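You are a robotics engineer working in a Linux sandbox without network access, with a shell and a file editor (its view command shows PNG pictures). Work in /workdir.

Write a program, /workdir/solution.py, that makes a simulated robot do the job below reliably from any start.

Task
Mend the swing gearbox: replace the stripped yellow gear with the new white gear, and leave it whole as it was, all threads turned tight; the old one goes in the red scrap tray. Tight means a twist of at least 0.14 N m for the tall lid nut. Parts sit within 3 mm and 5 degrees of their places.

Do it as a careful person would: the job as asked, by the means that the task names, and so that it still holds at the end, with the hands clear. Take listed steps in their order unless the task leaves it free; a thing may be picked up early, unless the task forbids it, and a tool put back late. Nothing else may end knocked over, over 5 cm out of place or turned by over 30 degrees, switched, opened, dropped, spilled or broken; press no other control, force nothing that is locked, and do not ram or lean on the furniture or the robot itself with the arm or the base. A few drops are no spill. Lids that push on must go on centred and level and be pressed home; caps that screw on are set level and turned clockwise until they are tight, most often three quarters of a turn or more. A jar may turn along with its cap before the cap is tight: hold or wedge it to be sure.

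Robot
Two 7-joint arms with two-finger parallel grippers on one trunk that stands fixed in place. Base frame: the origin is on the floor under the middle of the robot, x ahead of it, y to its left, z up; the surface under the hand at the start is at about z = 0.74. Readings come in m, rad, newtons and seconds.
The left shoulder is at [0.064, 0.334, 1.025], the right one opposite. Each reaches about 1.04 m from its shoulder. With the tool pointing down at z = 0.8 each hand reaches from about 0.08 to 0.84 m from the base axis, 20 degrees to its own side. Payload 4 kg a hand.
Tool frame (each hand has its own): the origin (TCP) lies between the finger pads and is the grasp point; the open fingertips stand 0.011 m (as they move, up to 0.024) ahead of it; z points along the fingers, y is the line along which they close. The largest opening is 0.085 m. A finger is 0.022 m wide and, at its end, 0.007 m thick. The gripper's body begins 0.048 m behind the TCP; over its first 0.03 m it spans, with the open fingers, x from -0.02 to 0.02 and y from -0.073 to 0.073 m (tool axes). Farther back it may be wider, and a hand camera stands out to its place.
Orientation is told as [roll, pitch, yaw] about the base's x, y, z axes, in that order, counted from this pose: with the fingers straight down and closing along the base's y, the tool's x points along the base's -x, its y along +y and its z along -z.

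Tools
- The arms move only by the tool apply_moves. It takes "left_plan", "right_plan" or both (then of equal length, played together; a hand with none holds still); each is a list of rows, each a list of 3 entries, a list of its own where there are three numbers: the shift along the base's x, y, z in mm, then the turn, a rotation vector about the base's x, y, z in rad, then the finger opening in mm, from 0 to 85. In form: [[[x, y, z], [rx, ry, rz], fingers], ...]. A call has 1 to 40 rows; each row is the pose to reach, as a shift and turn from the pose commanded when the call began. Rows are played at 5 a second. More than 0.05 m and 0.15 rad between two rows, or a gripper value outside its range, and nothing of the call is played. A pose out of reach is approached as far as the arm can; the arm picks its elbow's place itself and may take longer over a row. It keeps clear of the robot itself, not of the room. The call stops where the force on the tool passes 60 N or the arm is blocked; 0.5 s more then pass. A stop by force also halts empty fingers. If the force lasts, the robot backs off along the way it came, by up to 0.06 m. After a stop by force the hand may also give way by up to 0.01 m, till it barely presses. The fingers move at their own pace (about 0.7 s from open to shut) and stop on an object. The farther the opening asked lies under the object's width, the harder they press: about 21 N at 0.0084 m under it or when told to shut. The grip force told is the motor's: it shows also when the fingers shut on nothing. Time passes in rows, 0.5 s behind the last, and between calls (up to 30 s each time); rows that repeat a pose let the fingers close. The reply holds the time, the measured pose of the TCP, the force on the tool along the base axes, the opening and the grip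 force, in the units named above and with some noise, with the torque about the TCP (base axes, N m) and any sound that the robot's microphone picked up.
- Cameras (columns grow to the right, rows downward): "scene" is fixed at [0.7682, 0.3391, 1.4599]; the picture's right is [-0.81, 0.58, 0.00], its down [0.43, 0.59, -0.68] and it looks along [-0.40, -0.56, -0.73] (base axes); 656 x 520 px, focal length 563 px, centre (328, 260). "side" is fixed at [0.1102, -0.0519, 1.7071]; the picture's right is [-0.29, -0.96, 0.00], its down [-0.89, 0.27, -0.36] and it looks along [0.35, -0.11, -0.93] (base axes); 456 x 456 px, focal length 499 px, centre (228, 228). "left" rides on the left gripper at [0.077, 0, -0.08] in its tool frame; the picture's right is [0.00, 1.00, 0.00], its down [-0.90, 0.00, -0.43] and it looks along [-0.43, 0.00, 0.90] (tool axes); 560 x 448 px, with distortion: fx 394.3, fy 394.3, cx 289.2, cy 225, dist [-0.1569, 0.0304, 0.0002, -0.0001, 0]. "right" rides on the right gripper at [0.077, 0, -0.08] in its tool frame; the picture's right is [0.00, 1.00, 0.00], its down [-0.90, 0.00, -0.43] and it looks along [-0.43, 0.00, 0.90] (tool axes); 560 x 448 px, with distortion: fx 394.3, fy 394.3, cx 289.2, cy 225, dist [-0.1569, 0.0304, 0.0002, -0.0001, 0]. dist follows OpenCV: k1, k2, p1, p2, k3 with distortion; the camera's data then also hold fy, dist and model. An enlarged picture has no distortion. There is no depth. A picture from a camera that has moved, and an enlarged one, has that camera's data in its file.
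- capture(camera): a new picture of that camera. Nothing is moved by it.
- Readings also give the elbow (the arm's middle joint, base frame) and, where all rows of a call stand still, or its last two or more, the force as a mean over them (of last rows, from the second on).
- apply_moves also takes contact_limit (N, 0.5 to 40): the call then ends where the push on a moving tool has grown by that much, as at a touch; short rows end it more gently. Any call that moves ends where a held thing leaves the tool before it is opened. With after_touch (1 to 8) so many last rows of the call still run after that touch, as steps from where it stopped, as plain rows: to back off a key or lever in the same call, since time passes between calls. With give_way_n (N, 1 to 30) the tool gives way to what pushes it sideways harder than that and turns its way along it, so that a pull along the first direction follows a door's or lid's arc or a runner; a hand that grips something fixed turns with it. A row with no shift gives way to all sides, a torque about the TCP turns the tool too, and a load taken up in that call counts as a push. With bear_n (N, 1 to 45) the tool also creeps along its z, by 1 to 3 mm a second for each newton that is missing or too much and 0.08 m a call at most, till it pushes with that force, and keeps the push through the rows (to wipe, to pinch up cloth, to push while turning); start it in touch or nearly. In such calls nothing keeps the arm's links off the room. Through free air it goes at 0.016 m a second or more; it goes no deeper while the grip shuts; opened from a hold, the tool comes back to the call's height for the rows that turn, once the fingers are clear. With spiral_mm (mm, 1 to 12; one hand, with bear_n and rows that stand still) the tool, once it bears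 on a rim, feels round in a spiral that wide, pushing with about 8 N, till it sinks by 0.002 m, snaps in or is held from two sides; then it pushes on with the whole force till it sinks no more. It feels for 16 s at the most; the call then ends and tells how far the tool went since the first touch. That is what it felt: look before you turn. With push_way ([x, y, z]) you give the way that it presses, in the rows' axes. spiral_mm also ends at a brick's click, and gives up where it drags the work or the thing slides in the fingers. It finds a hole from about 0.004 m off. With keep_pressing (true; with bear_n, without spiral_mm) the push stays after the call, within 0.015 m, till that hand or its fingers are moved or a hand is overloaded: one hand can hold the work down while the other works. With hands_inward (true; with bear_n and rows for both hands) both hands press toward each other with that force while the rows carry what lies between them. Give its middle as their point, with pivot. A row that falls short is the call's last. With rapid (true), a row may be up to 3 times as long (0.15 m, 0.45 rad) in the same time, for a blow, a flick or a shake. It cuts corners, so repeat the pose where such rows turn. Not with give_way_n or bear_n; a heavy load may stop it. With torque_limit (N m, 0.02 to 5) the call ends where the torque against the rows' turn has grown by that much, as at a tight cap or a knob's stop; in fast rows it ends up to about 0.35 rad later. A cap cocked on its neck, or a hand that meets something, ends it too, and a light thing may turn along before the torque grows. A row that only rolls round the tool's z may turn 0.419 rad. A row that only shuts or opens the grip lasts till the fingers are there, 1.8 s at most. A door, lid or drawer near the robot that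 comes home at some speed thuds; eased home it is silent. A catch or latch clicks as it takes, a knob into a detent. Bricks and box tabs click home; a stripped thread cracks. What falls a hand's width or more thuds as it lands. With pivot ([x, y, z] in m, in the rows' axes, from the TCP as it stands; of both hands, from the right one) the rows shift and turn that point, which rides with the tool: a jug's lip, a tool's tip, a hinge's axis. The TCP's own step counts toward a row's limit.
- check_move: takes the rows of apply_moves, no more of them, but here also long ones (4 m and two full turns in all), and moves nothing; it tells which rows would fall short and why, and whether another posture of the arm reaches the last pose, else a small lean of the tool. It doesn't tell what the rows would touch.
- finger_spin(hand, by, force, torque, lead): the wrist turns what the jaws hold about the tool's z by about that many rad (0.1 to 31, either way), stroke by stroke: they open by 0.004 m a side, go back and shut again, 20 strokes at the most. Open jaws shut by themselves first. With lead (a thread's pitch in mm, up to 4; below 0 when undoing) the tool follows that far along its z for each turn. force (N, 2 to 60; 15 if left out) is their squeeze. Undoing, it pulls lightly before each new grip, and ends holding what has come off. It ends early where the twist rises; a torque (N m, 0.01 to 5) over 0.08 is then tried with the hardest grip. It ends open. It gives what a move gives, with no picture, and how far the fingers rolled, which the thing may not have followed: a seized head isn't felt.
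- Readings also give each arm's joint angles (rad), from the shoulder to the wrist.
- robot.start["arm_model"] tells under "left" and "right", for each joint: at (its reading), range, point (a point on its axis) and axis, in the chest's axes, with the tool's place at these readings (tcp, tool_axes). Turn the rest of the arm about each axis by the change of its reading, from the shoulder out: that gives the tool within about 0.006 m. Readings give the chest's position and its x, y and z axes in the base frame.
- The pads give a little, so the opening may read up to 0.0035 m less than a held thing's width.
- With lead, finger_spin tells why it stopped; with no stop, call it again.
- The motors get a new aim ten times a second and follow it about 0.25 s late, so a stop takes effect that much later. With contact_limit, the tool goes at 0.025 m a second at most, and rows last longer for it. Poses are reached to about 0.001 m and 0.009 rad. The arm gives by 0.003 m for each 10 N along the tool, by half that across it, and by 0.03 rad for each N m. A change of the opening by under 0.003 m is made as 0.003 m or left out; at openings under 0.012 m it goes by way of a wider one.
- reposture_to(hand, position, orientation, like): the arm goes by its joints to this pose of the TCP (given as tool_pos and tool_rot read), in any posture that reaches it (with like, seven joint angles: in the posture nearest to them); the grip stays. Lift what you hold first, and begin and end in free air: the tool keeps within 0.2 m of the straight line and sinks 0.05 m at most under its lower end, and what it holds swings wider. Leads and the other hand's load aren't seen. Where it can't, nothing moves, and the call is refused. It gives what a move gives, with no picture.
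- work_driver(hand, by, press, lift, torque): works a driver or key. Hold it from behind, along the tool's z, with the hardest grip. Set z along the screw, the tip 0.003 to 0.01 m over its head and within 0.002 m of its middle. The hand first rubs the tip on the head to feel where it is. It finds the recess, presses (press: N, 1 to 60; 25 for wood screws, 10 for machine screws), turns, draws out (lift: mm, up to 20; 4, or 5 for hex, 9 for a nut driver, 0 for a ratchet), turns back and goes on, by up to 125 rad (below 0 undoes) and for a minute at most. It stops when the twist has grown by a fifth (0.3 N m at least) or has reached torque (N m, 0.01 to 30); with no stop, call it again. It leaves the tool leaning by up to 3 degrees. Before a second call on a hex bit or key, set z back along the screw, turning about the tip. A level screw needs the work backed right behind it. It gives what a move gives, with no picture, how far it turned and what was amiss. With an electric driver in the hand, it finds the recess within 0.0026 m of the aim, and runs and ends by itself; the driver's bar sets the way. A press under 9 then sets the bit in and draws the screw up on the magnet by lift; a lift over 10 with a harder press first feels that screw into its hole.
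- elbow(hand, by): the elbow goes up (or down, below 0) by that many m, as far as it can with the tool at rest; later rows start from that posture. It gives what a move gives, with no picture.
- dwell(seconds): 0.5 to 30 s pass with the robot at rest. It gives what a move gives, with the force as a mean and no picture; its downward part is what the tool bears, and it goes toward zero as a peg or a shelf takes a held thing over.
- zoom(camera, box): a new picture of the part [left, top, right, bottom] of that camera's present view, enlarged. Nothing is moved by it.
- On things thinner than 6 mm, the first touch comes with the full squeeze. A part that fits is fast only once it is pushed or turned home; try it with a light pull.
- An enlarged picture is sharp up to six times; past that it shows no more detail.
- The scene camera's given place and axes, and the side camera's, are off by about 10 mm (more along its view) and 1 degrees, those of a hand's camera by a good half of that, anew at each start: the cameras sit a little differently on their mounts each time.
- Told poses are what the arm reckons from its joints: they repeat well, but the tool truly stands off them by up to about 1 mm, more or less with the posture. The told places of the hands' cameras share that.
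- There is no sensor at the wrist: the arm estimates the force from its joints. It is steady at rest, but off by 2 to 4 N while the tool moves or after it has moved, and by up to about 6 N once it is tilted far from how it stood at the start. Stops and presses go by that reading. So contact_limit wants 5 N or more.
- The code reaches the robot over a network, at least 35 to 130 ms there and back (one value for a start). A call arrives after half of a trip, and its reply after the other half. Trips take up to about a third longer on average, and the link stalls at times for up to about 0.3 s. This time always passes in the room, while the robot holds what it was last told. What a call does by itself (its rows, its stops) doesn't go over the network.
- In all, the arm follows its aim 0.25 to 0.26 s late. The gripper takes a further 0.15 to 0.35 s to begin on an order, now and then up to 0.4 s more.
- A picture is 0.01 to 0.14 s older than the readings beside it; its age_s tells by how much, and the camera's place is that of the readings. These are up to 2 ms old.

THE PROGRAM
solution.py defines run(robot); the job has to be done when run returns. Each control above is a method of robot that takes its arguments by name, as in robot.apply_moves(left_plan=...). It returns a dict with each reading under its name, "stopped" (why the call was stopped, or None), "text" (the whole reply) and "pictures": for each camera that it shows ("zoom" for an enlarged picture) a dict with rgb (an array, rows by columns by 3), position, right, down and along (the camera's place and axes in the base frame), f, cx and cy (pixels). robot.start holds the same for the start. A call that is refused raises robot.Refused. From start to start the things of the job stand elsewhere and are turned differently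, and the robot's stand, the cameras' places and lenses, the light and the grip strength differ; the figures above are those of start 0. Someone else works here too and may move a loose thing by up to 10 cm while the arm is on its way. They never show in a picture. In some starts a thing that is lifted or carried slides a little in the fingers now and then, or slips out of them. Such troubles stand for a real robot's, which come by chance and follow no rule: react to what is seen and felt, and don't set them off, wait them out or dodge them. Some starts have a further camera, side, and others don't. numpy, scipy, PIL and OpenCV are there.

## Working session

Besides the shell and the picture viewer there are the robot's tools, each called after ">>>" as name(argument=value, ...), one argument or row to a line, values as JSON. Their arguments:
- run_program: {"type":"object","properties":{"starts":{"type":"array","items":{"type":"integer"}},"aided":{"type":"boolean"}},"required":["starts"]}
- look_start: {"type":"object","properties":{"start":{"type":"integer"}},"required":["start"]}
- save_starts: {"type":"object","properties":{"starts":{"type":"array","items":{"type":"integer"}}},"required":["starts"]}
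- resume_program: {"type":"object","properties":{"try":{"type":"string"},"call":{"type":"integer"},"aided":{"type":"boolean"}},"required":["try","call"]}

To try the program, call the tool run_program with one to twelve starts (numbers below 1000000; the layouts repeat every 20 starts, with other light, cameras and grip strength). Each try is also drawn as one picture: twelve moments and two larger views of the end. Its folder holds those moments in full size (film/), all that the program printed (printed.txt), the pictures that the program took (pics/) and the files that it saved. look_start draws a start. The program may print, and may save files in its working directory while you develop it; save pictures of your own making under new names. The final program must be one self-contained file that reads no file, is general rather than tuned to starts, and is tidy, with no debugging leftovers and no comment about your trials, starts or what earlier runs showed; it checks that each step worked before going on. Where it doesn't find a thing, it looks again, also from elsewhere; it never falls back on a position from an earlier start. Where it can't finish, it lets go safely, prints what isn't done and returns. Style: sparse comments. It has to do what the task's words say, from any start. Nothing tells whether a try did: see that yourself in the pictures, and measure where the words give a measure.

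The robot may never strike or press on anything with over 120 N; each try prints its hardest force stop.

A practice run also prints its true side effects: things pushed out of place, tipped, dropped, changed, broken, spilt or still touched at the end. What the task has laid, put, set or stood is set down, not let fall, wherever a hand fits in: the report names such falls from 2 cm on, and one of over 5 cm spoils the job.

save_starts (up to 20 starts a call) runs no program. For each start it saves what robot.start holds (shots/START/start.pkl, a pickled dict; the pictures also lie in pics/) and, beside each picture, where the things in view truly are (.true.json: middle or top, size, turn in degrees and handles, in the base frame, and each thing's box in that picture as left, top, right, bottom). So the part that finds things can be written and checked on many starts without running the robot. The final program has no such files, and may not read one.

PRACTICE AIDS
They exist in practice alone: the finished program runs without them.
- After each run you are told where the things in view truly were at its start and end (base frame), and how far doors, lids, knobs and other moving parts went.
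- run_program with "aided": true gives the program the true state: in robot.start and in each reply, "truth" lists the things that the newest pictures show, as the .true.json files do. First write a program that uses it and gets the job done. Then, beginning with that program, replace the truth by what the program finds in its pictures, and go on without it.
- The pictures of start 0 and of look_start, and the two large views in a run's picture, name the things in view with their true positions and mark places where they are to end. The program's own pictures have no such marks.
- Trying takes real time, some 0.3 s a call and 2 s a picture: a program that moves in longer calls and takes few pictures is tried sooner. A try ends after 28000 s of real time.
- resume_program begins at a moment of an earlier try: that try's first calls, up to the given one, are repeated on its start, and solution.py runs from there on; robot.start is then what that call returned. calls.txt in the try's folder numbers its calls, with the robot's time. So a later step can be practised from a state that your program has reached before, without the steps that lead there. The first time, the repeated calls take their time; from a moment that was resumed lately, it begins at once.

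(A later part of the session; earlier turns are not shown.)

```bash
cd /workdir; cat src/e_job.py
```

```text
# ---------------------------------------------------------------- the bench

SURVEY = [(390, -300), (390, -130), (390, 40)]
WIDER_SURVEY = [(300, -220), (500, -220), (500, 0), (300, 0), (390, 200), (390, -400)]
ROUND_GEARBOX = [(PI / 2, 0, 180, 0), (PI / 2, 0.35, 190, 0), (PI / 2 + 0.6, 0, 200, 0.3),
                 (PI, 0, 200, 0), (3 * PI / 2, 0, 200, 0), (PI + 0.6, 0.35, 260, 0)]
ROUND_PART = [(PI / 2, 0.45), (PI / 2, -0.05), (PI, 0), (3 * PI / 2, 0), (5.9, 0)]
CRUISE = TABLE + 135
HOME = pose((400, -130, 1030), UP * PI / 2)
FAINT, SEEN, SURE = 0.22, 0.3, 0.42


class Bench:
    """What is known of the things on the table, and how to get about and look at them."""

    def __init__(self, robot):
        self.hand = Hand(robot)
        self.room = Thing('room', ROOM)
        self.gearbox, self.board, self.tray = Thing('gearbox', GEARBOX), Thing('board', BOARD), Thing('tray', TRAY)
        self.knob, self.nuts, self.lid, self.spring = knob(), [nut() for _ in STUDS], lid(), spring()
        self.old, self.new = gear('old gear', yellow), gear('new gear', white)
        self.parts = [self.knob, *self.nuts, self.lid, self.spring, self.old, self.new]
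        self.things = [self.gearbox, self.board, self.tray, *self.parts]

    def others(self, *things, room=False):
        known = [other for other in self.things + [self.room] * room if other.local is not None]
        return [(other.shape, other.pose) for other in known if other not in things]

    def clearance(self, T, opening, *spared):
        """The least gap between the gripper and anything known."""
        body = gripper(round(opening))
        points, back = mapped(T, body.points), inverse(T)
        return min((min(shape.distance(mapped(inverse(P), points)), body.distance(mapped(back @ P, shape.points)))
                    for shape, P in self.others(*spared, room=True)), default=np.inf)

    def route(self, target):
        """The poses over the hand and over the target between which it clears everything."""
        ends = self.hand.aim, target
        height = CRUISE + max(map(self.hand.overhang, ends))
        return [raised(T, max(0, height - T[2, 3])) for T in ends]

    def travel(self, target):
        """Go to a pose over the work; tells whether the hand got there."""
        if self.hand.elbow_strays() and gap(self.hand.aim, target) > 60 and self.cruise(HOME):
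            self.hand.reposture(HOME)
        return self.cruise(target)

    def cruise(self, target):
        hand, route = self.hand, self.route(target)
        if np.hypot(*(target - hand.aim)[:2, 3]) < 4 and swing(hand.aim, target) < 0.1:
            arrived = hand.move(target, step=5, rest=1, contact_limit=10)
        elif gap(route[1], target) < 1:
            arrived = hand.move(*route, rest=2)
        else:
            arrived = hand.move(*route) and hand.move(target, step=5, rest=1, contact_limit=10)
        if not arrived:
            hand.move(raised(hand.aim, 25), rest=2)
        return arrived

    def look_at(self, point, yaw=PI / 2, tilt=0.35, distance=440, roll=0.0):
        """A view of a point, from as near the given side as reach and room allow; none if they don't."""
        for pitch, side in (0, 0), (-0.15, 0), (0, 0.2), (0.2, 0), (-0.3, 0), (0, -0.2), (0, 0.4), (0.4, 0):
            T = viewpoint(np.asarray(point, float), yaw, tilt + pitch, distance, roll + side)
            if strain(T) < 1 and self.clearance(T, self.hand.opening, self.hand.held) > 8:
                self.travel(T)
                return [self.hand.look()]
        return []

    def survey(self, places):
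        return [view for x, y in places for view in self.look_at((x, y, TABLE))]

    def close_views(self, part, point):
        """Enlarged views of a part at this point, from three sides from which nothing hides it."""
        views, others = [], self.others(part)
        for yaw, tilt in ROUND_PART:
            eye, top = mapped(viewpoint(point, yaw, tilt, 260), CAMERA), point + UP * 5
            if len(views) < 3 and not any(shape.hides(mapped(inverse(T), [top]), mapped(inverse(T), eye))[0] for shape, T in others):
                views += [self.hand.zoom(wide, [point], 22 + 1.3 * part.size) for wide in self.look_at(point, yaw, tilt, 260)]
        return views

    def find_everything(self):
        self.hand.reposture(viewpoint(np.r_[SURVEY[0], TABLE], PI / 2, 0.35, 440))
        views = self.survey(SURVEY)
        rough = find_gearbox(views)
        if rough.score < 0.5:
            views += self.survey(WIDER_SURVEY[:-1])
            rough = find_gearbox(views)
        if rough.score < 0.3:
            raise Trouble('the gearbox was not found')
        rough = pose([*rough.pose[:2, 3], TABLE]) @ spun(heading(rough.pose))
        close = [view for way in ROUND_GEARBOX for view in self.look_at(mapped(rough, [0, -7, 90]), *way)]
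        match = calibrate(close + views[1:2], rough)
        if match.score < 0.5:
            raise Trouble('the gearbox could not be measured')
        self.hand.fix = close[0].fix
        for view in views:
            view.fix = self.hand.fix
        self.gearbox.is_at(match.pose)
        self.room.is_at(pose(match.pose[:3, 3]))
        self.assign_seats()
        self.find_support(self.tray, views)
        self.find_support(self.board, views)
        likely = spots(views, white, self.new.size, TABLE + 15, self.others(self.board, self.tray, room=True))
        self.seek(self.new, likely[0] if likely else self.gearbox.pose[:3, 3])

    def assign_seats(self):
        seats = [(self.knob, 0, 99, SHAFT_TOP, PI), (self.lid, 0, 58, SHAFT_TOP, PI / 2),
                 (self.spring, 0, 72, SHAFT_TOP, PI / 2), (self.old, 0, 52, SHAFT_TOP, PI / 2)]
        for part, y, z, top, yaw in seats + [(nut, y, 62, STUD_TOP, PI) for nut, y in zip(self.nuts, STUDS)]:
            part.seat = part.place = Place(self.gearbox, pose([0, y, z]), top - z, yaw + heading(self.gearbox.pose))
            part.support, part.local = self.gearbox, part.seat.local

    def find_support(self, thing, views=()):
        """Find the tray or the board, or the gearbox anew."""
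        others = self.others(thing, *(part for part in self.parts if part.support is thing))
        for places in ([] if views else SURVEY), WIDER_SURVEY:
            views = [*views, *self.survey(places)]
            if thing is self.gearbox:
                match = best(follow(GEARBOX, thing.pose, [view], self.others(thing), 120) for view in views)
            else:
                match = find_oblong(thing.shape, views, (95, 255) if thing is self.tray else (15, 95), others)
            if match.pose is None:
                continue
            T = pose([*match.pose[:2, 3], self.room.pose[2, 3]]) @ spun(heading(match.pose))
            close = self.look_at(T[:3, 3], PI if thing is self.tray else PI / 2, 0.05, 270) or views
            T, score = follow(thing.shape, T, close, others, 10)
            if thing is self.board:
                close = close + self.look_at(T[:3, 3], PI / 2, 0.6, 270)
                T, _ = best(fit(PEGS, T @ spun(turn), close, [1, 1, 1, 1e-3, 1e-3, 0.02], (2, 1.2, 0.8, 0.5), others)
                            for turn in (0, PI))
            if score > 0.25:
                return thing.is_at(T)
        raise Trouble(f'the {thing.name} was not found')

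    def find_on_post(self, part, place):
        seat = place.support.pose @ place.local
        views = self.close_views(part, mapped(seat, UP * part.height / 2) + UP * 5)
        starts = [raised(seat, rise) @ spun(spin) for rise in (0, 4, 8) for spin in part.spins(0.072)[:4]]
        return best(refit(part, start, views, self.others(part), 1e-3) for start in starts if views)

    def find_loose(self, part, wide):
        """Enlarge the likeliest spots of the picture just taken, and measure the best of them from near."""
        others, guess = self.others(part, room=True), NO_MATCH
        known = self.others(*(thing for thing in self.things if thing not in self.parts or thing.tint is not part.tint), room=True)
        for spot in spots([wide], part.tint, part.size, TABLE + 15, known)[:5]:
            if guess.score < 0.55:
                guess = best([guess, find_part(part, spot, [self.hand.zoom(wide, [spot], 22 + 1.3 * part.size)], others)])
        if guess.score < FAINT:
            return NO_MATCH
        point = mapped(guess.pose, UP * part.height / 2)
        views = self.close_views(part, point)
        return best([find_part(part, point, views, others), refit(part, guess.pose, views, others, 0.12)]) if views else guess

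    def sightings(self, part, near, places):
        for place in places:
            if place and place.post:
                yield self.find_on_post(part, place), place
        box = self.gearbox.pose[:2, 3]
        looks = [(near[:2], PI / 2, 0.35), (near[:2], 3 * PI / 2, 0.1), (box, 3 * PI / 2, 0), (box, 5.9, 0), (box, PI / 2, 0)]
        for (x, y), yaw, tilt in looks + [(place, PI / 2, 0.35) for place in SURVEY + WIDER_SURVEY]:
            for wide in self.look_at((x, y, TABLE), yaw, tilt, 420):
                yield self.find_loose(part, wide), None

    def seek(self, part, near, places=()):
        """Find a part: on the posts of these places, then round a point, round the gearbox and all over the table."""
        part.support = part.local = part.place = None
        found = [(FAINT, None, None)]
        for (T, score), place in self.sightings(part, near, places):
            if T is not None:
                found.append((score * 0.7 ** sum(gap(T, miss) < 8 for miss in part.misses), T, place))
            if found[-1][0] > SURE:
                break
        _, T, part.place = max(found, key=lambda sighting: sighting[0])
        if T is None:
            raise Trouble(f'the {part.name} was not found')
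        part.lay(part.place.support if part.place else self.room, T)

    def track(self, support, views):
        """Bring the pose of a support up to date; tells whether it stood about where it was believed."""
        if support is self.room:
            return True
        before, others = support.pose, self.others(support)
        T, score = follow(support.shape, before, views, others, 15)
        if support is self.board:
            T, _ = fit(PEGS, T, views, [0.6, 0.6, 0.1, 1e-4, 1e-4, 0.005], (1, 0.6, 0.4), others)
        if score < FAINT:
            self.find_support(support)
            return False
        support.is_at(T)
        return gap(before, T) < 4

    def sight(self, part, views):
        """Measure a part where it is believed to be; tells whether it is there."""
        T, upright = part.pose, lean(part.pose) < 0.05
        play = 0.7 if part.place and part.place.post and part is not self.spring else 2.0
        slack = [play, play, 0.2, 1e-3, 1e-3, part.spin_slack] if upright else [play, play, 0.4, 0.02, 0.02, 0.04]
        turns = (0, -0.07, 0.07, 0.14) if part.period == TOOTH else (0,)
        match = best(fit(part.outline(T), T @ spun(turn), views, slack, (reach, 0.6, 0.4), self.others(part),
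                         inverse(T) @ pose(part.middle)) for turn in turns for reach in (1, 2.5))
        seen = match.score > (SEEN if upright else FAINT)
        if seen:
            part.is_at(match.pose)
        return seen

    def sight_held(self, part, views):
        """Measure how the part sits between the pads, along which it may have slid."""
        axes, others = inverse(part.local) @ pose(-UP * 15), self.others(part)

        def fitted(slide, slack, reach):
            start = self.hand.pose @ raised(part.local, -slide)
            return fit(part.outline(start), start, views, slack + [0.003, 0.003, part.spin_slack], (reach, 0.6, 0.4), others, axes)

        firm = best(fitted(0, [1, 0.3, 0.15], reach) for reach in (1, 1.8))
        slid = best(fitted(slide, [0.1, 0.3, 1], 1) for slide in range(2, 13, 2))
        sideways = abs((inverse(self.hand.pose) @ firm.pose - part.local)[0, 3])
        match = slid if slid.score > firm.score * (1.15 if sideways < 1.5 else 0.95) else firm
        if match.score > FAINT:
            part.is_at(match.pose)


# ---------------------------------------------------------------- the job

STROKE = (0.9, 5.9)
Option = namedtuple('Option', 'cost pose opening choice')


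class Job(Bench):
    def __init__(self, robot):
        super().__init__(robot)
        self.steps = []

    def choose(self, options, room, spared, failed=()):
        """The cheapest option that is in reach and leaves the gripper about `room` mm on its way in."""
        failed, queue = list(failed), [(o.cost + 10 * max(0, strain(o.pose) - 0.85), i, 0) for i, o in enumerate(options)]
        heapq.heapify(queue)
        while queue:
            cost, i, stage = heapq.heappop(queue)
            _, T, opening, choice = options[i]
            if stage < 2 and any(gap(T, bad) < 12 and swing(T, bad) < 0.25 for bad in failed):
                heapq.heappush(queue, (cost + 6, i, 2))
            elif stage % 2 == 0:
                tight = self.clearance(T, opening, *spared)
                around = min(self.clearance(way, opening, *spared) for way in (raised(T, 4), T @ pose(UP * 35)))
                heapq.heappush(queue, (cost + 0.5 * max(0, room - around) + 6 * max(0, -tight), i, stage + 1))
            elif self.hand.reaches(*self.route(T), T):
                return choice
            elif len(failed) < 30:
                failed.append(T)
            else:
                break
        raise Trouble('a place is out of reach')

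    def choose_grasp(self, part, failed):
        yaw, T = part.place.yaw if part.place else PI / 2, part.pose
        grasps = [(0.0 if part.place else 1.0, grasp) for grasp in proper_grasps(part, part.opening)]
        if not part.place:
            grasps += [(0.0, grasp) for grasp in proper_grasps(part, part.width + 14)]
            grasps += [(3 + cost, grasp) for cost, grasp in side_grasps(part)]
        options = [Option(cost + 0.1 * abs(wrist_yaw(T @ grasp.local) - yaw) + lean(T @ grasp.local), T @ grasp.local, grasp.opening, grasp)
                   for cost, grasp in grasps if strain(T @ grasp.local) < 1]
        return self.choose(options, 1.5 if part.place else 4, [part] if part.place else [], failed)

    def inspect(self, part, *points):
        return self.hand.inspect([part.middle, *points], 10 + 0.8 * part.width)

    def take(self, part):
        """End with the part held from above, if need be after setting it down another way up."""
        hand, failed = self.hand, []
        for _ in range(10):
            grasp = self.choose_grasp(part, failed)
            post = part.place.post if part.place else 0
            hover = pose(UP * (max(post, part.height) + 38 - part.hold[2] if grasp.proper else 35))
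            hand.opening = min(grasp.opening + 12, 85)
            arrived = self.travel(part.pose @ grasp.local @ hover)
            views = self.inspect(part)
            if not self.track(part.support, views):
                continue
            if not self.sight(part, views):
                part.misses.append(part.pose)
                self.seek(part, part.middle, [part.place])
            elif not (arrived and self.grip(part, grasp, hover)):
                failed.append(part.pose @ grasp.local)
                if not part.place:
                    self.seek(part, part.middle)
            elif grasp.proper:
                return part.misses.clear()
            else:
                self.lay_down(part)
                self.seek(part, part.middle)
        raise Trouble(f'the {part.name} could not be taken')

    def grip(self, part, grasp, hover):
        """Close on the part and draw it off its place; tells whether it is in the hand."""
        hand, T = self.hand, part.pose @ grasp.local
        threaded = part in self.nuts and part.place is part.seat
        if threaded:
            T = placed(spun(STROKE[0]), T[:3, 3])
        hand.opening, hand.grasp = grasp.opening, grasp
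        hand.move(T @ hover, rest=1)
        hand.move(T, step=4, contact_limit=7)
        if gap(hand.pose, T) < 2.5:
            hand.fingers(grasp.width - 9)
            if abs(hand.width - grasp.width) > 2.5:
                part.misses.append(part.pose)
            elif (not threaded or self.unscrew(part)) and self.draw_off(part):
                return True
            hand.fingers(grasp.opening)
        hand.move(hand.aim @ hover, step=10)
        return False

    def draw_off(self, part):
        hand, place, support, start = self.hand, part.place, part.support, self.hand.aim
        if part is self.old and not self.new.seat:
            self.new.seat = place._replace(local=place.local @ spun(heading(part.local)))
        part.lay(hand, part.pose)
        hand.held, part.place = part, None
        clear = raised(start, (place.post if place else 0) + 14)
        if any(hand.move(clear, step=4, contact_limit=14) for _ in range(2 if part is self.knob else 1)):
            return True
        hand.move(start, step=4, contact_limit=7)
        part.lay(support, part.pose)
        hand.held, part.place = None, place
        return False

    def lay_down(self, part):
        """Set the held part on a free spot of the table, as nearly upright as the grasp allows."""
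        hand, others, options = self.hand, self.others(part), []
        _, pitch, height = stance(part, hand.grasp._replace(local=inverse(part.local)))
        for x, y in product(range(-135, 170, 20), range(-160, 340, 20)):
            spot = mapped(self.room.pose, (x, y, 0))
            free = min(shape.distance(mapped(inverse(T), [spot + UP * 3])) for shape, T in others) - part.size
            if free > 15 and strain(pose(spot + part.hold) @ spun(PI)) < 0.93:
                for yaw in np.arange(1, 6.3, 0.5):
                    T = spun(yaw) @ pose(turn=(0, pitch, 0))
                    T = placed(T, spot + UP * height - mapped(T @ part.local, UP * part.height / 2) * [1, 1, 0])
                    cost = 0.08 * max(0, 50 - free) + np.hypot(x, y) / 200 + 0.1 * yaw
                    options += [Option(cost, raised(T, 10), hand.grasp.opening, T)] * bool(strain(T) < 1)
        target = self.choose(options, 10, [part])
        self.travel(raised(target, 25))
        hand.move(raised(target, 12), step=4, contact_limit=7)
        hand.move(raised(target, -3), step=2, contact_limit=6)
        part.lay(self.room, part.pose)
        hand.held = part.place = None
        hand.fingers(hand.grasp.opening)
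        hand.move(hand.aim @ pose(UP * 45), step=8)

    def stroke(self, nut, start, end, squeeze):
        """Turn a nut from one heading of the hand to another, following its thread."""
        hand, grasp = self.hand, mapped(nut.pose, nut.hold)
        if hand.opening > nut.width:
            hand.move(pose(grasp) @ spun(start))
            hand.fingers(nut.width - squeeze)
        rise = (end - start) * LEAD
        nut.is_at(raised(nut.pose, rise))
        hand.move(pose(grasp + UP * rise) @ spun(end))

    def unscrew(self, nut):
        """Turn the nut until a light pull lifts it; tells whether it came free."""
        hand = self.hand
        for _ in range(12):
            self.stroke(nut, *STROKE, 9)
            if nut.local[2, 3] > nut.seat.local[2, 3] + THREAD:
                turned = hand.aim
                if hand.move(raised(turned, 5), step=1, contact_limit=6):
                    nut.is_at(raised(nut.pose, 5))
                    return True
                hand.move(turned, step=2)
                nut.is_at(raised(nut.pose, -0.4))
            hand.fingers(nut.opening)
        return False

    def tighten(self, nut, angle, torque):
        self.hand.fingers(nut.opening)
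        self.hand.move(pose(mapped(nut.pose, nut.hold)) @ spun(3.5))
        return self.hand.twist(angle, torque)

    def screw(self, nut):
        """Run the nut down with a light grip, then tighten it in short turns; tells whether it is tight."""
        hand, axis = self.hand, pose(nut.pose[:3, 3])
        turns = np.linspace(0, wrist_yaw(hand.aim) - STROKE[0], 24)
        hand.move(*(raised(axis @ spun(-turn) @ inverse(axis) @ hand.aim, -turn * LEAD) for turn in turns[1:]))
        nut.local = raised(nut.seat.local, THREAD - turns[-1] * LEAD)
        for _ in range(5):
            hand.fingers(nut.opening)
            self.stroke(nut, STROKE[1], STROKE[0] + 0.3, 4.5)
        nut.local = nut.seat.local
        tight = any(self.tighten(nut, 0.7, 0.2) for _ in range(16))
        if tight:
            self.tighten(nut, 0.35, 0.25)
        return tight

    def choose_spin(self, part, place, offset):
        """The turn about its axis with which the held part best goes in its place."""
        seat, options = place.support.pose @ place.local, []
        for turn in np.arange(offset, 2 * PI - 0.01, part.period or PI / 12):
            T = seat @ spun(turn) @ inverse(part.local)
            options += [Option(0.1 * abs(wrist_yaw(T) - place.yaw), T, part.opening, spun(turn))] * bool(strain(T) < 1)
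        return self.choose(options, 1.5, [part])

    def put(self, part, place):
        """Set the held part in its place; tells whether it is there, and fast if it is to be."""
        hand = self.hand
        for attempt in range(4):
            local = place.local @ self.choose_spin(part, place, attempt // 2 * TOOTH / 2 if part is self.new else 0)
            arrived = self.travel(raised(place.support.pose @ local @ inverse(part.local), place.post + 14))
            views = self.inspect(part, mapped(place.support.pose @ local, UP * place.post))
            self.sight_held(part, views)
            if self.track(place.support, views) and arrived and self.lower(part, place, place.support.pose @ local):
                break
        else:
            self.lay_down(part)
            return False
        hand.held, part.place = None, place
        part.support, part.local = place.support, local @ spun(heading(inverse(place.support.pose @ local) @ part.pose))
        fast = self.screw(part) if part in self.nuts and place is part.seat else True
        hand.fingers(part.opening)
        hand.move(raised(hand.aim, part.pose[2, 3] + max(place.post, part.height) + 38 - hand.aim[2, 3]), step=10, rest=2)
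        views = self.inspect(part)
        self.track(place.support, views)
        return self.sight(part, views) and fast

    def lower(self, part, place, seat):
        """Lower the held part over its post, feeling for the hole if need be; tells whether it is down."""
        hand, target = self.hand, seat @ inverse(part.local)
        depth = THREAD if part in self.nuts and place is part.seat else 0.0

        def down():
            return part.pose[2, 3] < seat[2, 3] + depth + 3.5

        hand.sounds.clear()
        hand.move(raised(target, place.post + 8), step=5, rest=1)
        hand.move(raised(target, place.post + 6), raised(target, depth - 1.5), step=2, contact_limit=6)
        if not down():
            self.sight_held(part, self.inspect(part))
        if place.post and not down():
            hand.press(8, spiral_mm=3)
        if down() and part is self.knob and place is part.seat:
            for force in 15, 22, 30:
                if 'snap' not in hand.sounds:
                    hand.press(force)
        if down():
            return True
        hand.move(raised(hand.aim, target[2, 3] + place.post + 14 - hand.aim[2, 3]), step=4, contact_limit=14)
        return False

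    def shift(self, part, place):
        """Bring a part to a place, or with none to a free spot of the table; whatever falls is picked up again."""
        for _ in range(6):
            try:
                self.take(part)
                if not place:
                    self.lay_down(part)
                    return self.seek(part, part.middle)
                if self.put(part, place):
                    return None
            except Dropped:
                self.hand.held = None
                self.hand.fingers(part.opening)
                self.hand.move(self.route(self.hand.aim)[0], step=20)
                self.seek(part, self.hand.pose[:3, 3], [part.seat, part.parking])
        raise Trouble(f'the {part.name} would not go in its place')

    def assign_parking(self):
        for part, peg in (self.nuts[0], 0), (self.nuts[1], 1), (self.knob, 2), (self.spring, 3):
            part.parking = Place(self.board, pose([*PEG_PLACES[peg], BOARD_TOP]), PEG_TOP - BOARD_TOP, PI / 2)
        turn = PI * round(wrap(heading(self.gearbox.pose) - heading(self.board.pose)) / PI)
        self.lid.parking = Place(self.board, pose([0, 0, BOARD_TOP]) @ spun(turn), 0, PI / 2)
        self.old.parking = Place(self.tray, pose([0, 0, 4] + inverse(self.tray.pose)[:3, 1] * 20), 0, PI)

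    def mend(self):
        removed = [self.knob, *self.nuts, self.lid, self.spring, self.old]
        fitted = [self.new, self.spring, self.lid, *self.nuts, self.knob]
        self.steps = [('take off', part) for part in removed] + [('fit', part) for part in fitted]
        self.find_everything()
        self.assign_parking()
        if lean(self.new.pose) > 0.1 or BOARD.distance(mapped(inverse(self.board.pose), [self.new.middle])) < 35:
            self.shift(self.new, None)
        while self.steps:
            action, part = self.steps[0]
            self.shift(part, part.seat if action == 'fit' else part.parking)
            self.steps.pop(0)

    def withdraw(self):
        """Set down what is held, and take the hand clear of the work."""
        hand = self.hand
        try:
            if hand.held:
                self.lay_down(hand.held)
        except (Trouble, Dropped) as trouble:
            print(f'The {hand.held.name} could not be set down ({trouble}).')
            hand.held = None
        self.cruise(HOME)


def run(robot):
    job = Job(robot)
    try:
        park_left_arm(robot)
        job.mend()
        print('The gearbox is mended and the old gear is in the tray.')
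    except (Trouble, robot.Refused) as trouble:
        print(f'Stopped: {trouble}. Not done:', ', '.join(f'{action} the {part.name}' for action, part in job.steps))
    job.withdraw()
```

```bash
cd /workdir; cat src/z_dev.py; cat dev/t18.py; cat dev/t17.py; cat dev/drops.py | head -60; cat dev/x_drop.py; cat dev/lg.sh; ls runs | tail -20; ls /tmp/found*
```

```text
# ======== development only ========
import pickle, time, traceback
np.set_printoptions(precision=2, suppress=True, linewidth=200)
_LOG = open('log.txt', 'w'); _S = dict(t=0., ey=0., truth={}, views=[], job=None, n=0)
def log(*a): print('%6.1f #%d' % (_S['t'], _S['n']), *a, file=_LOG, flush=True)
def fmt(T): return 'None' if T is None else '%s r%s' % (T[:3, 3].round(2), np.r_[rotvec(spun(-heading(T)) @ T)[:2], heading(T)].round(3).tolist())
def _swivel(rep):
    T = pose(np.array(rep['right_tool_pos']) * 1000, Rotation.from_euler('xyz', rep['right_tool_rot']).as_rotvec())
    inward = np.cross(UP, mapped(T, UP * 290) - SHOULDER)
    return (np.array(rep['right_elbow']) * 1000 - SHOULDER) @ inward / np.linalg.norm(inward) - 45 * (1.3 - wrist_yaw(T))
class _Robot:
    def __init__(s, r): s._r = r; s.start = r.start; s.Refused = r.Refused
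    def __getattr__(s, name):
        f = getattr(s._r, name)
        def call(**kw):
            rep = f(**kw); _S['n'] += 1
            if 'time_s' in rep: _S['t'] = rep['time_s']
            for t in rep.get('truth', []):
                if 'centre' not in t: continue
                new = (tuple(t['centre']), t.get('yaw'), t.get('tilt')); old = _S['truth'].setdefault(t['name'], [])
                if new not in old[-(3 if 'nut' in t['name'] else 1):]:
                    if 'shorts' not in t['name']: log('        TRUE', t['name'], *new)
                    old.append(new)
            if 'right_tool_pos' in rep:
                _S['ey'] = min(_S['ey'], rep['right_elbow'][1])
                extra = [l.replace('the force on the tool changed by as much as was asked; the commanded pose now', 'TOUCH')[:170] for l in rep['text'].split('\n') if l and not l.startswith(('left_', 'right_', 'chest', 'time_s', 'right joints'))]
                opt = {k: v for k, v in kw.items() if 'plan' not in k and k not in ('position', 'orientation', 'like', 'hand')}
                log('    ', name[:6], len(kw.get('right_plan', [])), opt or '', np.array(rep['right_tool_pos']) * 1000, np.array(rep['right_tool_rot']).tolist(),
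                    'F', np.array(rep['right_contact_force']), 'Tz', rep['right_wrist_torque'][2], 'w%.1f g%.0f ey%.2f sw%.0f q7 %.2f' % (rep['right_grip_width'] * 1000, rep['right_grip_force'], rep['right_elbow'][1], _swivel(rep), rep['right_joint angles'][6]), *extra)
            elif name == 'check_move' and 'every row' not in rep['text']: log('    CHECK', rep['text'][:300].replace('\n', ' '))
            return rep
        return call
def _wrap(cls, name, show):
    f = getattr(cls, name)
    def g(self, *a, **k):
        pre = show(self, a, None, True)
        if pre: log(name, pre)
        r = f(self, *a, **k)
        post = show(self, a, r, False)
        if post: log('  ->', name, post)
        return r
    setattr(cls, name, g)
for _n in ('take', 'put', 'seek', 'find_support', 'unscrew', 'screw', 'lower', 'lay_down', 'grip'):
    _wrap(Job, _n, lambda s, a, r, pre: a[0].name if pre else '%s %s %s' % (a[0].name, r, fmt(a[0].pose)))
for _n in ('find_on_post', 'find_loose'):
    _wrap(Job, _n, lambda s, a, r, pre: None if pre else '%s %.2f %s' % (a[0].name, r.score, fmt(r.pose)))
_wrap(Job, 'choose_grasp', lambda s, a, r, pre: None if pre else '%s hand %s w%.0f o%.0f proper %s clr %.1f' % (a[0].name, fmt(a[0].pose @ r.local), r.width, r.opening, r.proper, s.clearance(a[0].pose @ r.local, r.opening, *[a[0]] * bool(a[0].place))))
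_wrap(Job, 'track', lambda s, a, r, pre: None if pre else '%s %s %s' % (a[0].name, r, fmt(a[0].pose)))
_wrap(Job, 'sight', lambda s, a, r, pre: None if pre else '%s %s local %s' % (a[0].name, r, fmt(a[0].local)))
_wrap(Job, 'sight_held', lambda s, a, r, pre: '%s was %s' % (a[0].name, fmt(a[0].local)) if pre else '%s %s local %s' % (a[0].name, r, fmt(a[0].local)))
_names = {id(v): k for k, v in globals().items() if isinstance(v, Shape)}
_fit = fit
def fit(shape, start, views, *a, **k):
    m = _fit(shape, start, views, *a, **k)
    if not _S.get('quiet'): log('       fit', _names.get(id(shape)), '%.2f' % m.score, 'moved', (m.pose - start)[:3, 3])
    return m
def _quiet(name):
    f = globals()[name]
    def g(*a, **k):
        _S['quiet'] = True; t = time.process_time(); m = f(*a, **k); _S['quiet'] = False
        log('  ', name, '%.2f' % m.score, fmt(m.pose), '%.1fs' % (time.process_time() - t)); return m
    globals()[name] = g
for _n in ('find_gearbox', 'find_oblong', 'calibrate', 'find_part'): _quiet(_n)
_view = Hand.view
def _viewlog(self, reply):
    v = _view(self, reply); job = _S['job']
    pic = dict(next(iter(reply['pictures'].values()))); pic['rgb'] = cv2.imencode('.png', np.asarray(pic['rgb']))[1]
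    _S['views'].append(dict(n=_S['n'], t=_S['t'], pic=pic, hand=self.pose, aim=self.aim, w=self.width, fix=self.fix, held=self.held and self.held.name,
                            things=[(t.name, _names[id(t.shape)], t.pose) for t in job.things if t.local is not None], truth=reply.get('truth')))
    if 'zoom' not in reply['pictures']: log('      look', len(_S['views']) - 1, 'pose-aim', (self.pose - self.aim)[:3, 3], (rotvec(self.pose @ inverse(self.aim)) * 1000).round())
    return v
Hand.view = _viewlog
_init = Job.__init__
def _jinit(self, robot): _S['job'] = self; _init(self, robot)
Job.__init__ = _jinit
_run = run
def run(robot):
    try: _run(_Robot(robot))
    except BaseException: log(traceback.format_exc()); print(traceback.format_exc()[-600:])
    finally:
        print('t=%.0f elbow %.2f calls %d' % (_S['t'], _S['ey'], _S['n'])); pickle.dump(_S['views'], open('views.pkl', 'wb'))
import sys,time; sys.path.insert(0,'/workdir/dev')
from drops import *
g=load(('a_core','b_models','c_find','d_hand','e_job')); globals().update({k:v for k,v in g.items() if not k.startswith('__') and k not in('views',)})
F=[c for k in sys.argv[1].split(',') for c in pickle.load(open(f'/tmp/found_{k}.pkl','rb'))]
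st=pickle.load(open('/workdir/shots/1/start.pkl','rb'))
class R: start=st; Refused=Exception
import glob
g['Hand'].reaches=lambda s,*a: True
for run,kind,c,tilt,T in F:
    V=pickle.load(open(glob.glob(f'/workdir/runs/02[67]_start{run}')[0]+'/views.pkl','rb'))
    job=Job(R); th={n:P for n,s,P in V[-1]['things']}
    for t in job.gearbox,job.board,job.tray: t.is_at(th[t.name])
    job.room.is_at(pose(job.gearbox.pose[:3,3]))
    p={'new':job.new,'old':job.old,'nut':job.nuts[0],'knob':job.knob,'lid':job.lid,'spring':job.spring}[kind]
    if run=='49': T=pose(c)@spun(-1.0)@pose(turn=(PI/2,0,0))@pose(-UP*6.75)
    if run=='11' and tilt==81: T=pose(c)@spun(np.radians(80+90))@pose(turn=(1.42,0,0))@pose(-UP*20)
    p.lay(job.room,T); t=time.time()
    if lean(T)<.05 and min(s.distance(mapped(inverse(P),[p.middle+UP*8])) for s,P in job.others(p,job.board))>40 and strain(raised(T,30)@spun(3))<.9: continue
    try: gr=job.choose_grasp(p,[])
    except Trouble as e: print(run,kind,tilt,e); continue
    H=T@gr.local; loc=inverse(H)@pose(mapped(T,[0,0,p.height/2]))
    print(run,kind,'t%d'%tilt,(c-job.gearbox.pose[:3,3]).round(),'proper' if gr.proper else 'side','w%.0f o%.0f'%(gr.width,gr.opening),'lean %.2f yaw %.1f'%(lean(H),wrist_yaw(H)),'mid',loc[:3,3].round(),'clr %.1f'%job.clearance(H,gr.opening),'stance',np.round(stance(p,gr),2),'strain %.2f'%strain(H),'%.0fs'%(time.time()-t),flush=True)
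import sys,time; sys.path.insert(0,'/workdir/dev')
from drops import *
g=load(('a_core','b_models','c_find')); ims=[]; rng=np.random.default_rng(0)
P={'new':g['gear']('n',g['white']),'old':g['gear']('o',g['yellow']),'nut':g['nut'](),'knob':g['knob'](),'lid':g['lid'](),'spring':g['spring']()}
table=(g['Shape']([g['block'](-2000,2000,-2000,2000,-100,0,'mask')],floors=1),g['pose']((0,0,740)))
kinds=sys.argv[1].split(','); out=[]
for run,kind,c,tilt,wide,zoom,fixed,oth in cases(g):
    if kind not in kinds or not zoom: continue
    p=P[kind]; others=fixed+[table]; t=time.time()
    if len(sys.argv)>2 and run not in sys.argv[2].split(','): continue
    if len(zoom)==3 and int(run)<40: first,pair=zoom[:1],zoom[1:]
    else: first,pair=zoom[:1],zoom[:2]
    m1=g['find_part'](p,c+np.r_[rng.normal(size=2)*p.size/5,0],first,others)
    m=g['find_part'](p,c+np.r_[rng.normal(size=2)*2,0],pair,others)
    if m1.pose is None: m1=g['Match'](np.eye(4),0.)
    m=g['best']([m,g['refit'](p,m1.pose,pair,others,0.12),g['Match'](np.eye(4),1e-3)])
    mid=lambda m: g['mapped'](m.pose,[0,0,p.height/2])
    print('%s %s t%d: one %.2f t%.0f %s | two %.2f t%.0f %s %.0fs'%(run,kind,tilt,m1.score,np.degrees(g['lean'](m1.pose)),(mid(m1)-c).round(),m.score,np.degrees(g['lean'](m.pose)),(mid(m)-c).round(1),time.time()-t),flush=True)
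    out.append((run,kind,c,tilt,m.pose,others))
    if tilt>5 or m.score<0.45:
        for v in pair:
            im=draw(v,[(p.outline(m.pose),m.pose)],2,others,240); cv2.putText(im,f'{run} t{tilt} {m.score:.2f}',(2,14),0,.5,(0,255,0),1); ims.append(im)
pickle.dump([o[:5] for o in out],open('/tmp/found_%s.pkl'%kinds[0],'wb'))
sheet(ims,8,1920,'/tmp/m_%s.png'%kinds[0])
import sys,glob,re; sys.path.insert(0,'/workdir/dev')
from vw import *
KEY={'new white gear':'new','stripped yellow gear':'old','gearbox lid':'lid','tall lid nut':'nut','blue swing knob':'knob','clutch spring':'spring'}
def cases(g):
    """yields run, kind, centre, tilt, wide views, zoom views, fixed things, other centres"""
    for f in sorted(glob.glob('/workdir/runs/026_*/index.pkl')):
        run=f.split('/')[-2]; V=views(g,run); I=pickle.load(open(f,'rb'))
        wide=[mk(g,V[i]) for t,k,i in I if k=='survey']
        fixed=[(g[s],T) for n,s,T in V[-1]['things'] if n in('gearbox','board','tray')]
        Z={}
        for t,k,i in I:
            if k=='zoom': Z.setdefault((t['name'],tuple(t['centre']),t['tilt']),[]).append(i)
        for (name,c,tilt),idx in Z.items():
            yield run[9:],KEY[name],np.array(c)*1000,tilt,wide,[mk(g,V[i]) for i in idx],fixed,[(KEY[k[0]],np.array(k[1])*1000) for k in Z if k[1]!=c]
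    for run,n0,kind,pt,tilt in (('027_start49',207,'spring',(381,-107,754),90),('027_start50',247,'spring',(365,-156,754),0),('027_start55',108,'nut',(378,27,760),81)):
        V=views(g,run); W=[d for d in V if d['n']>=n0]; c=np.array(pt,float)
        vs=[mk(g,d) for d in W[:40]]
        yield run[9:],kind,c,tilt,[v for v in vs if v.focal<450][:8],[v for v in vs if v.focal>450 and v.inside(v.project(c[None]))[0]][:3],bodies(g,W[0]),[]

# ---- dataset of dropped parts
_rng = np.random.default_rng()
def _truth(reply): return {(t['name'], i): t for i, t in enumerate(reply.get('truth', [])) if 'centre' in t}
def _drop(job, part, place):
    hand = job.hand
    target = raised(job.placing_pose(part, place), place.post + 14)
    height = CRUISE + part.hold[2] + 2
    above = [raised(T, max(0, height - T[2, 3])) for T in (hand.aim, target)]
    poses = hand.path(above + [target], 25)
    k = _rng.integers(1, len(poses) - 1)
    first = max(0, k - 30)
    if first: hand.move(poses[first - 1], step=25)
    rows = hand.rows(poses[first:k + 3])
    for r in rows[k - first:]: r[2] = part.width + 6
    hand.held = None; hand.opening = part.width + 6
    hand.note(hand.robot.apply_moves(right_plan=rows)); hand.aim = hand.pose
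    log('DROP', part.name, 'from', hand.pose[:3, 3])
    part.support = part.local = None
    hand.robot.dwell(seconds=2)
def _shots(job, name):
    hand = job.hand
    out = []
    def grab(tag, point, tilt, distance, yaw=PI / 2, zoom=True):
        job.travel(viewpoint(np.asarray(point, float), yaw, tilt, distance))
        vs = hand.look(*[point] * zoom, margin=70 if name == 'gearbox lid' else 42)
        out.append((tag, len(_S['views']) - 1)); return vs
    return out, grab
def _mend(job):
    hand = job.hand
    job.find_everything()
    robot = hand.robot
    if _rng.random() < 0.34:
        for k, (yaw, roll) in enumerate([(PI / 2 + 0.95, 0.7), (PI + 0.95, 0.0), (3 * PI / 2 + 0.95, -0.7)]):
            hand.opening = 30
            job.travel(pose((420, -60, 980)) @ spun(yaw) @ pose(turn=(roll, 0, 0)))
            rep = robot.zoom(camera='scene', box=[170, 0, 450, 222])
            pickle.dump((rep['pictures'], hand.pose), open('grip%d.pkl' % k, 'wb'))
        job.travel(pose((400, -60, 980)) @ spun(PI / 2))
    for T in (pose((300, -150, 770)) @ spun(PI / 2) @ pose(turn=(0, 0.8, 0)), pose((240, 50, 770)) @ spun(PI) @ pose(turn=(0, 0.8, 0))):
        log('CHECK', robot.check_move(right_plan=hand.rows(hand.path([raised(T, 140), T], 100))))
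    parking = {job.knob: job.peg(2), job.nuts[0]: job.peg(0), job.nuts[1]: job.peg(1),
               job.lid: Place(job.board, pose([0, 0, BOARD_TOP]), 0, PI / 2), job.spring: job.peg(3),
               job.old: Place(job.tray, pose(UP * 4), 0, PI), job.new: job.old.seat}
    index = []
    for part in job.fitted + [job.new]:
        try:
            job.take(part); _drop(job, part, parking[part])
        except Dropped:
            log('NATURAL DROP', part.name); hand.held = None; part.support = part.local = None
        except Trouble as t:
            log('TROUBLE', t); break
        hand.opening = 85
        here = hand.pose[:3, 3]
        job.look_at((here[0], here[1], TABLE), PI / 2, np.interp(here[1], [-200, 150], [0.35, 0.0]), 400)
        index.append((part.name, 'after', len(_S['views']) - 1))
    seen = {}
    for yaw, places in ((PI / 2, SURVEY), (PI, [(400, 40), (400, -150), (400, -300)])):
        for x, y in places:
            job.look_at((x, y, TABLE), yaw, np.interp(y, [-200, 150], [0.35, 0.0]) if yaw < 3 else 0.2, 440)
            index.append((None, 'survey', len(_S['views']) - 1))
            for t in _S['views'][-1]['truth'] or []:
                if 'centre' in t and any(w in t['name'] for w in ('white gear', 'yellow gear', 'lid', 'knob', 'spring')) and 'goal' not in t['name']:
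                    seen[(t['name'], tuple(np.round(t['centre'], 2)))] = t
    for (name, _), t in seen.items():
        c = np.array(t['centre']) * 1000
        log('RESTS', name, c, t.get('yaw'), t.get('tilt'))
        if not (200 < c[0] < 600 and -450 < c[1] < 260 and c[2] > 730): continue
        base = np.interp(c[1], [-200, 150], [0.3, -0.05])
        for tilt, distance in ((base, 400), (base + 0.25, 270), (base - 0.25, 270)):
            job.travel(viewpoint(c, PI / 2, tilt, distance))
            hand.look(c, margin=75 if name == 'gearbox lid' else 42)
            index.append((t, 'zoom', len(_S['views']) - 1))
    pickle.dump(index, open('index.pkl', 'wb'))
Job.mend = _mend
#!/bin/bash
# lg.sh run from to [exclude]
f=/workdir/runs/$1/log.txt
awk -v a=${2:-0} -v b=${3:-99999} '{n=$2; sub("#","",n); if (n+0>=a && n+0<=b) print}' $f | grep -v "${4:-zzzz}" | sed -E 's/ +/ /g; s/apply_ //; s/contact_limit/cl/; s/^ ?[0-9.]+ #/#/; s/stopped in row ([0-9]+) \(right hand\):/STOP\1/; s/TOUCH lies.*got/TOUCH/; s/; the commanded pose is now the measured one//; s/ ey-?[0-9.]+//; s/ q7 -?[0-9.]+//; s/\[ /[/g' | cut -c1-${W:-200}
026_start2
026_start3
026_start5
026_start6
026_start7
026_start9
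027_start40
027_start41
027_start45
027_start46
027_start47
027_start48
027_start49
027_start50
027_start51
027_start52
027_start53
027_start55
028_start47
029_start0
/tmp/found_lid.pkl
/tmp/found_nut.pkl
/tmp/found_spring.pkl
```

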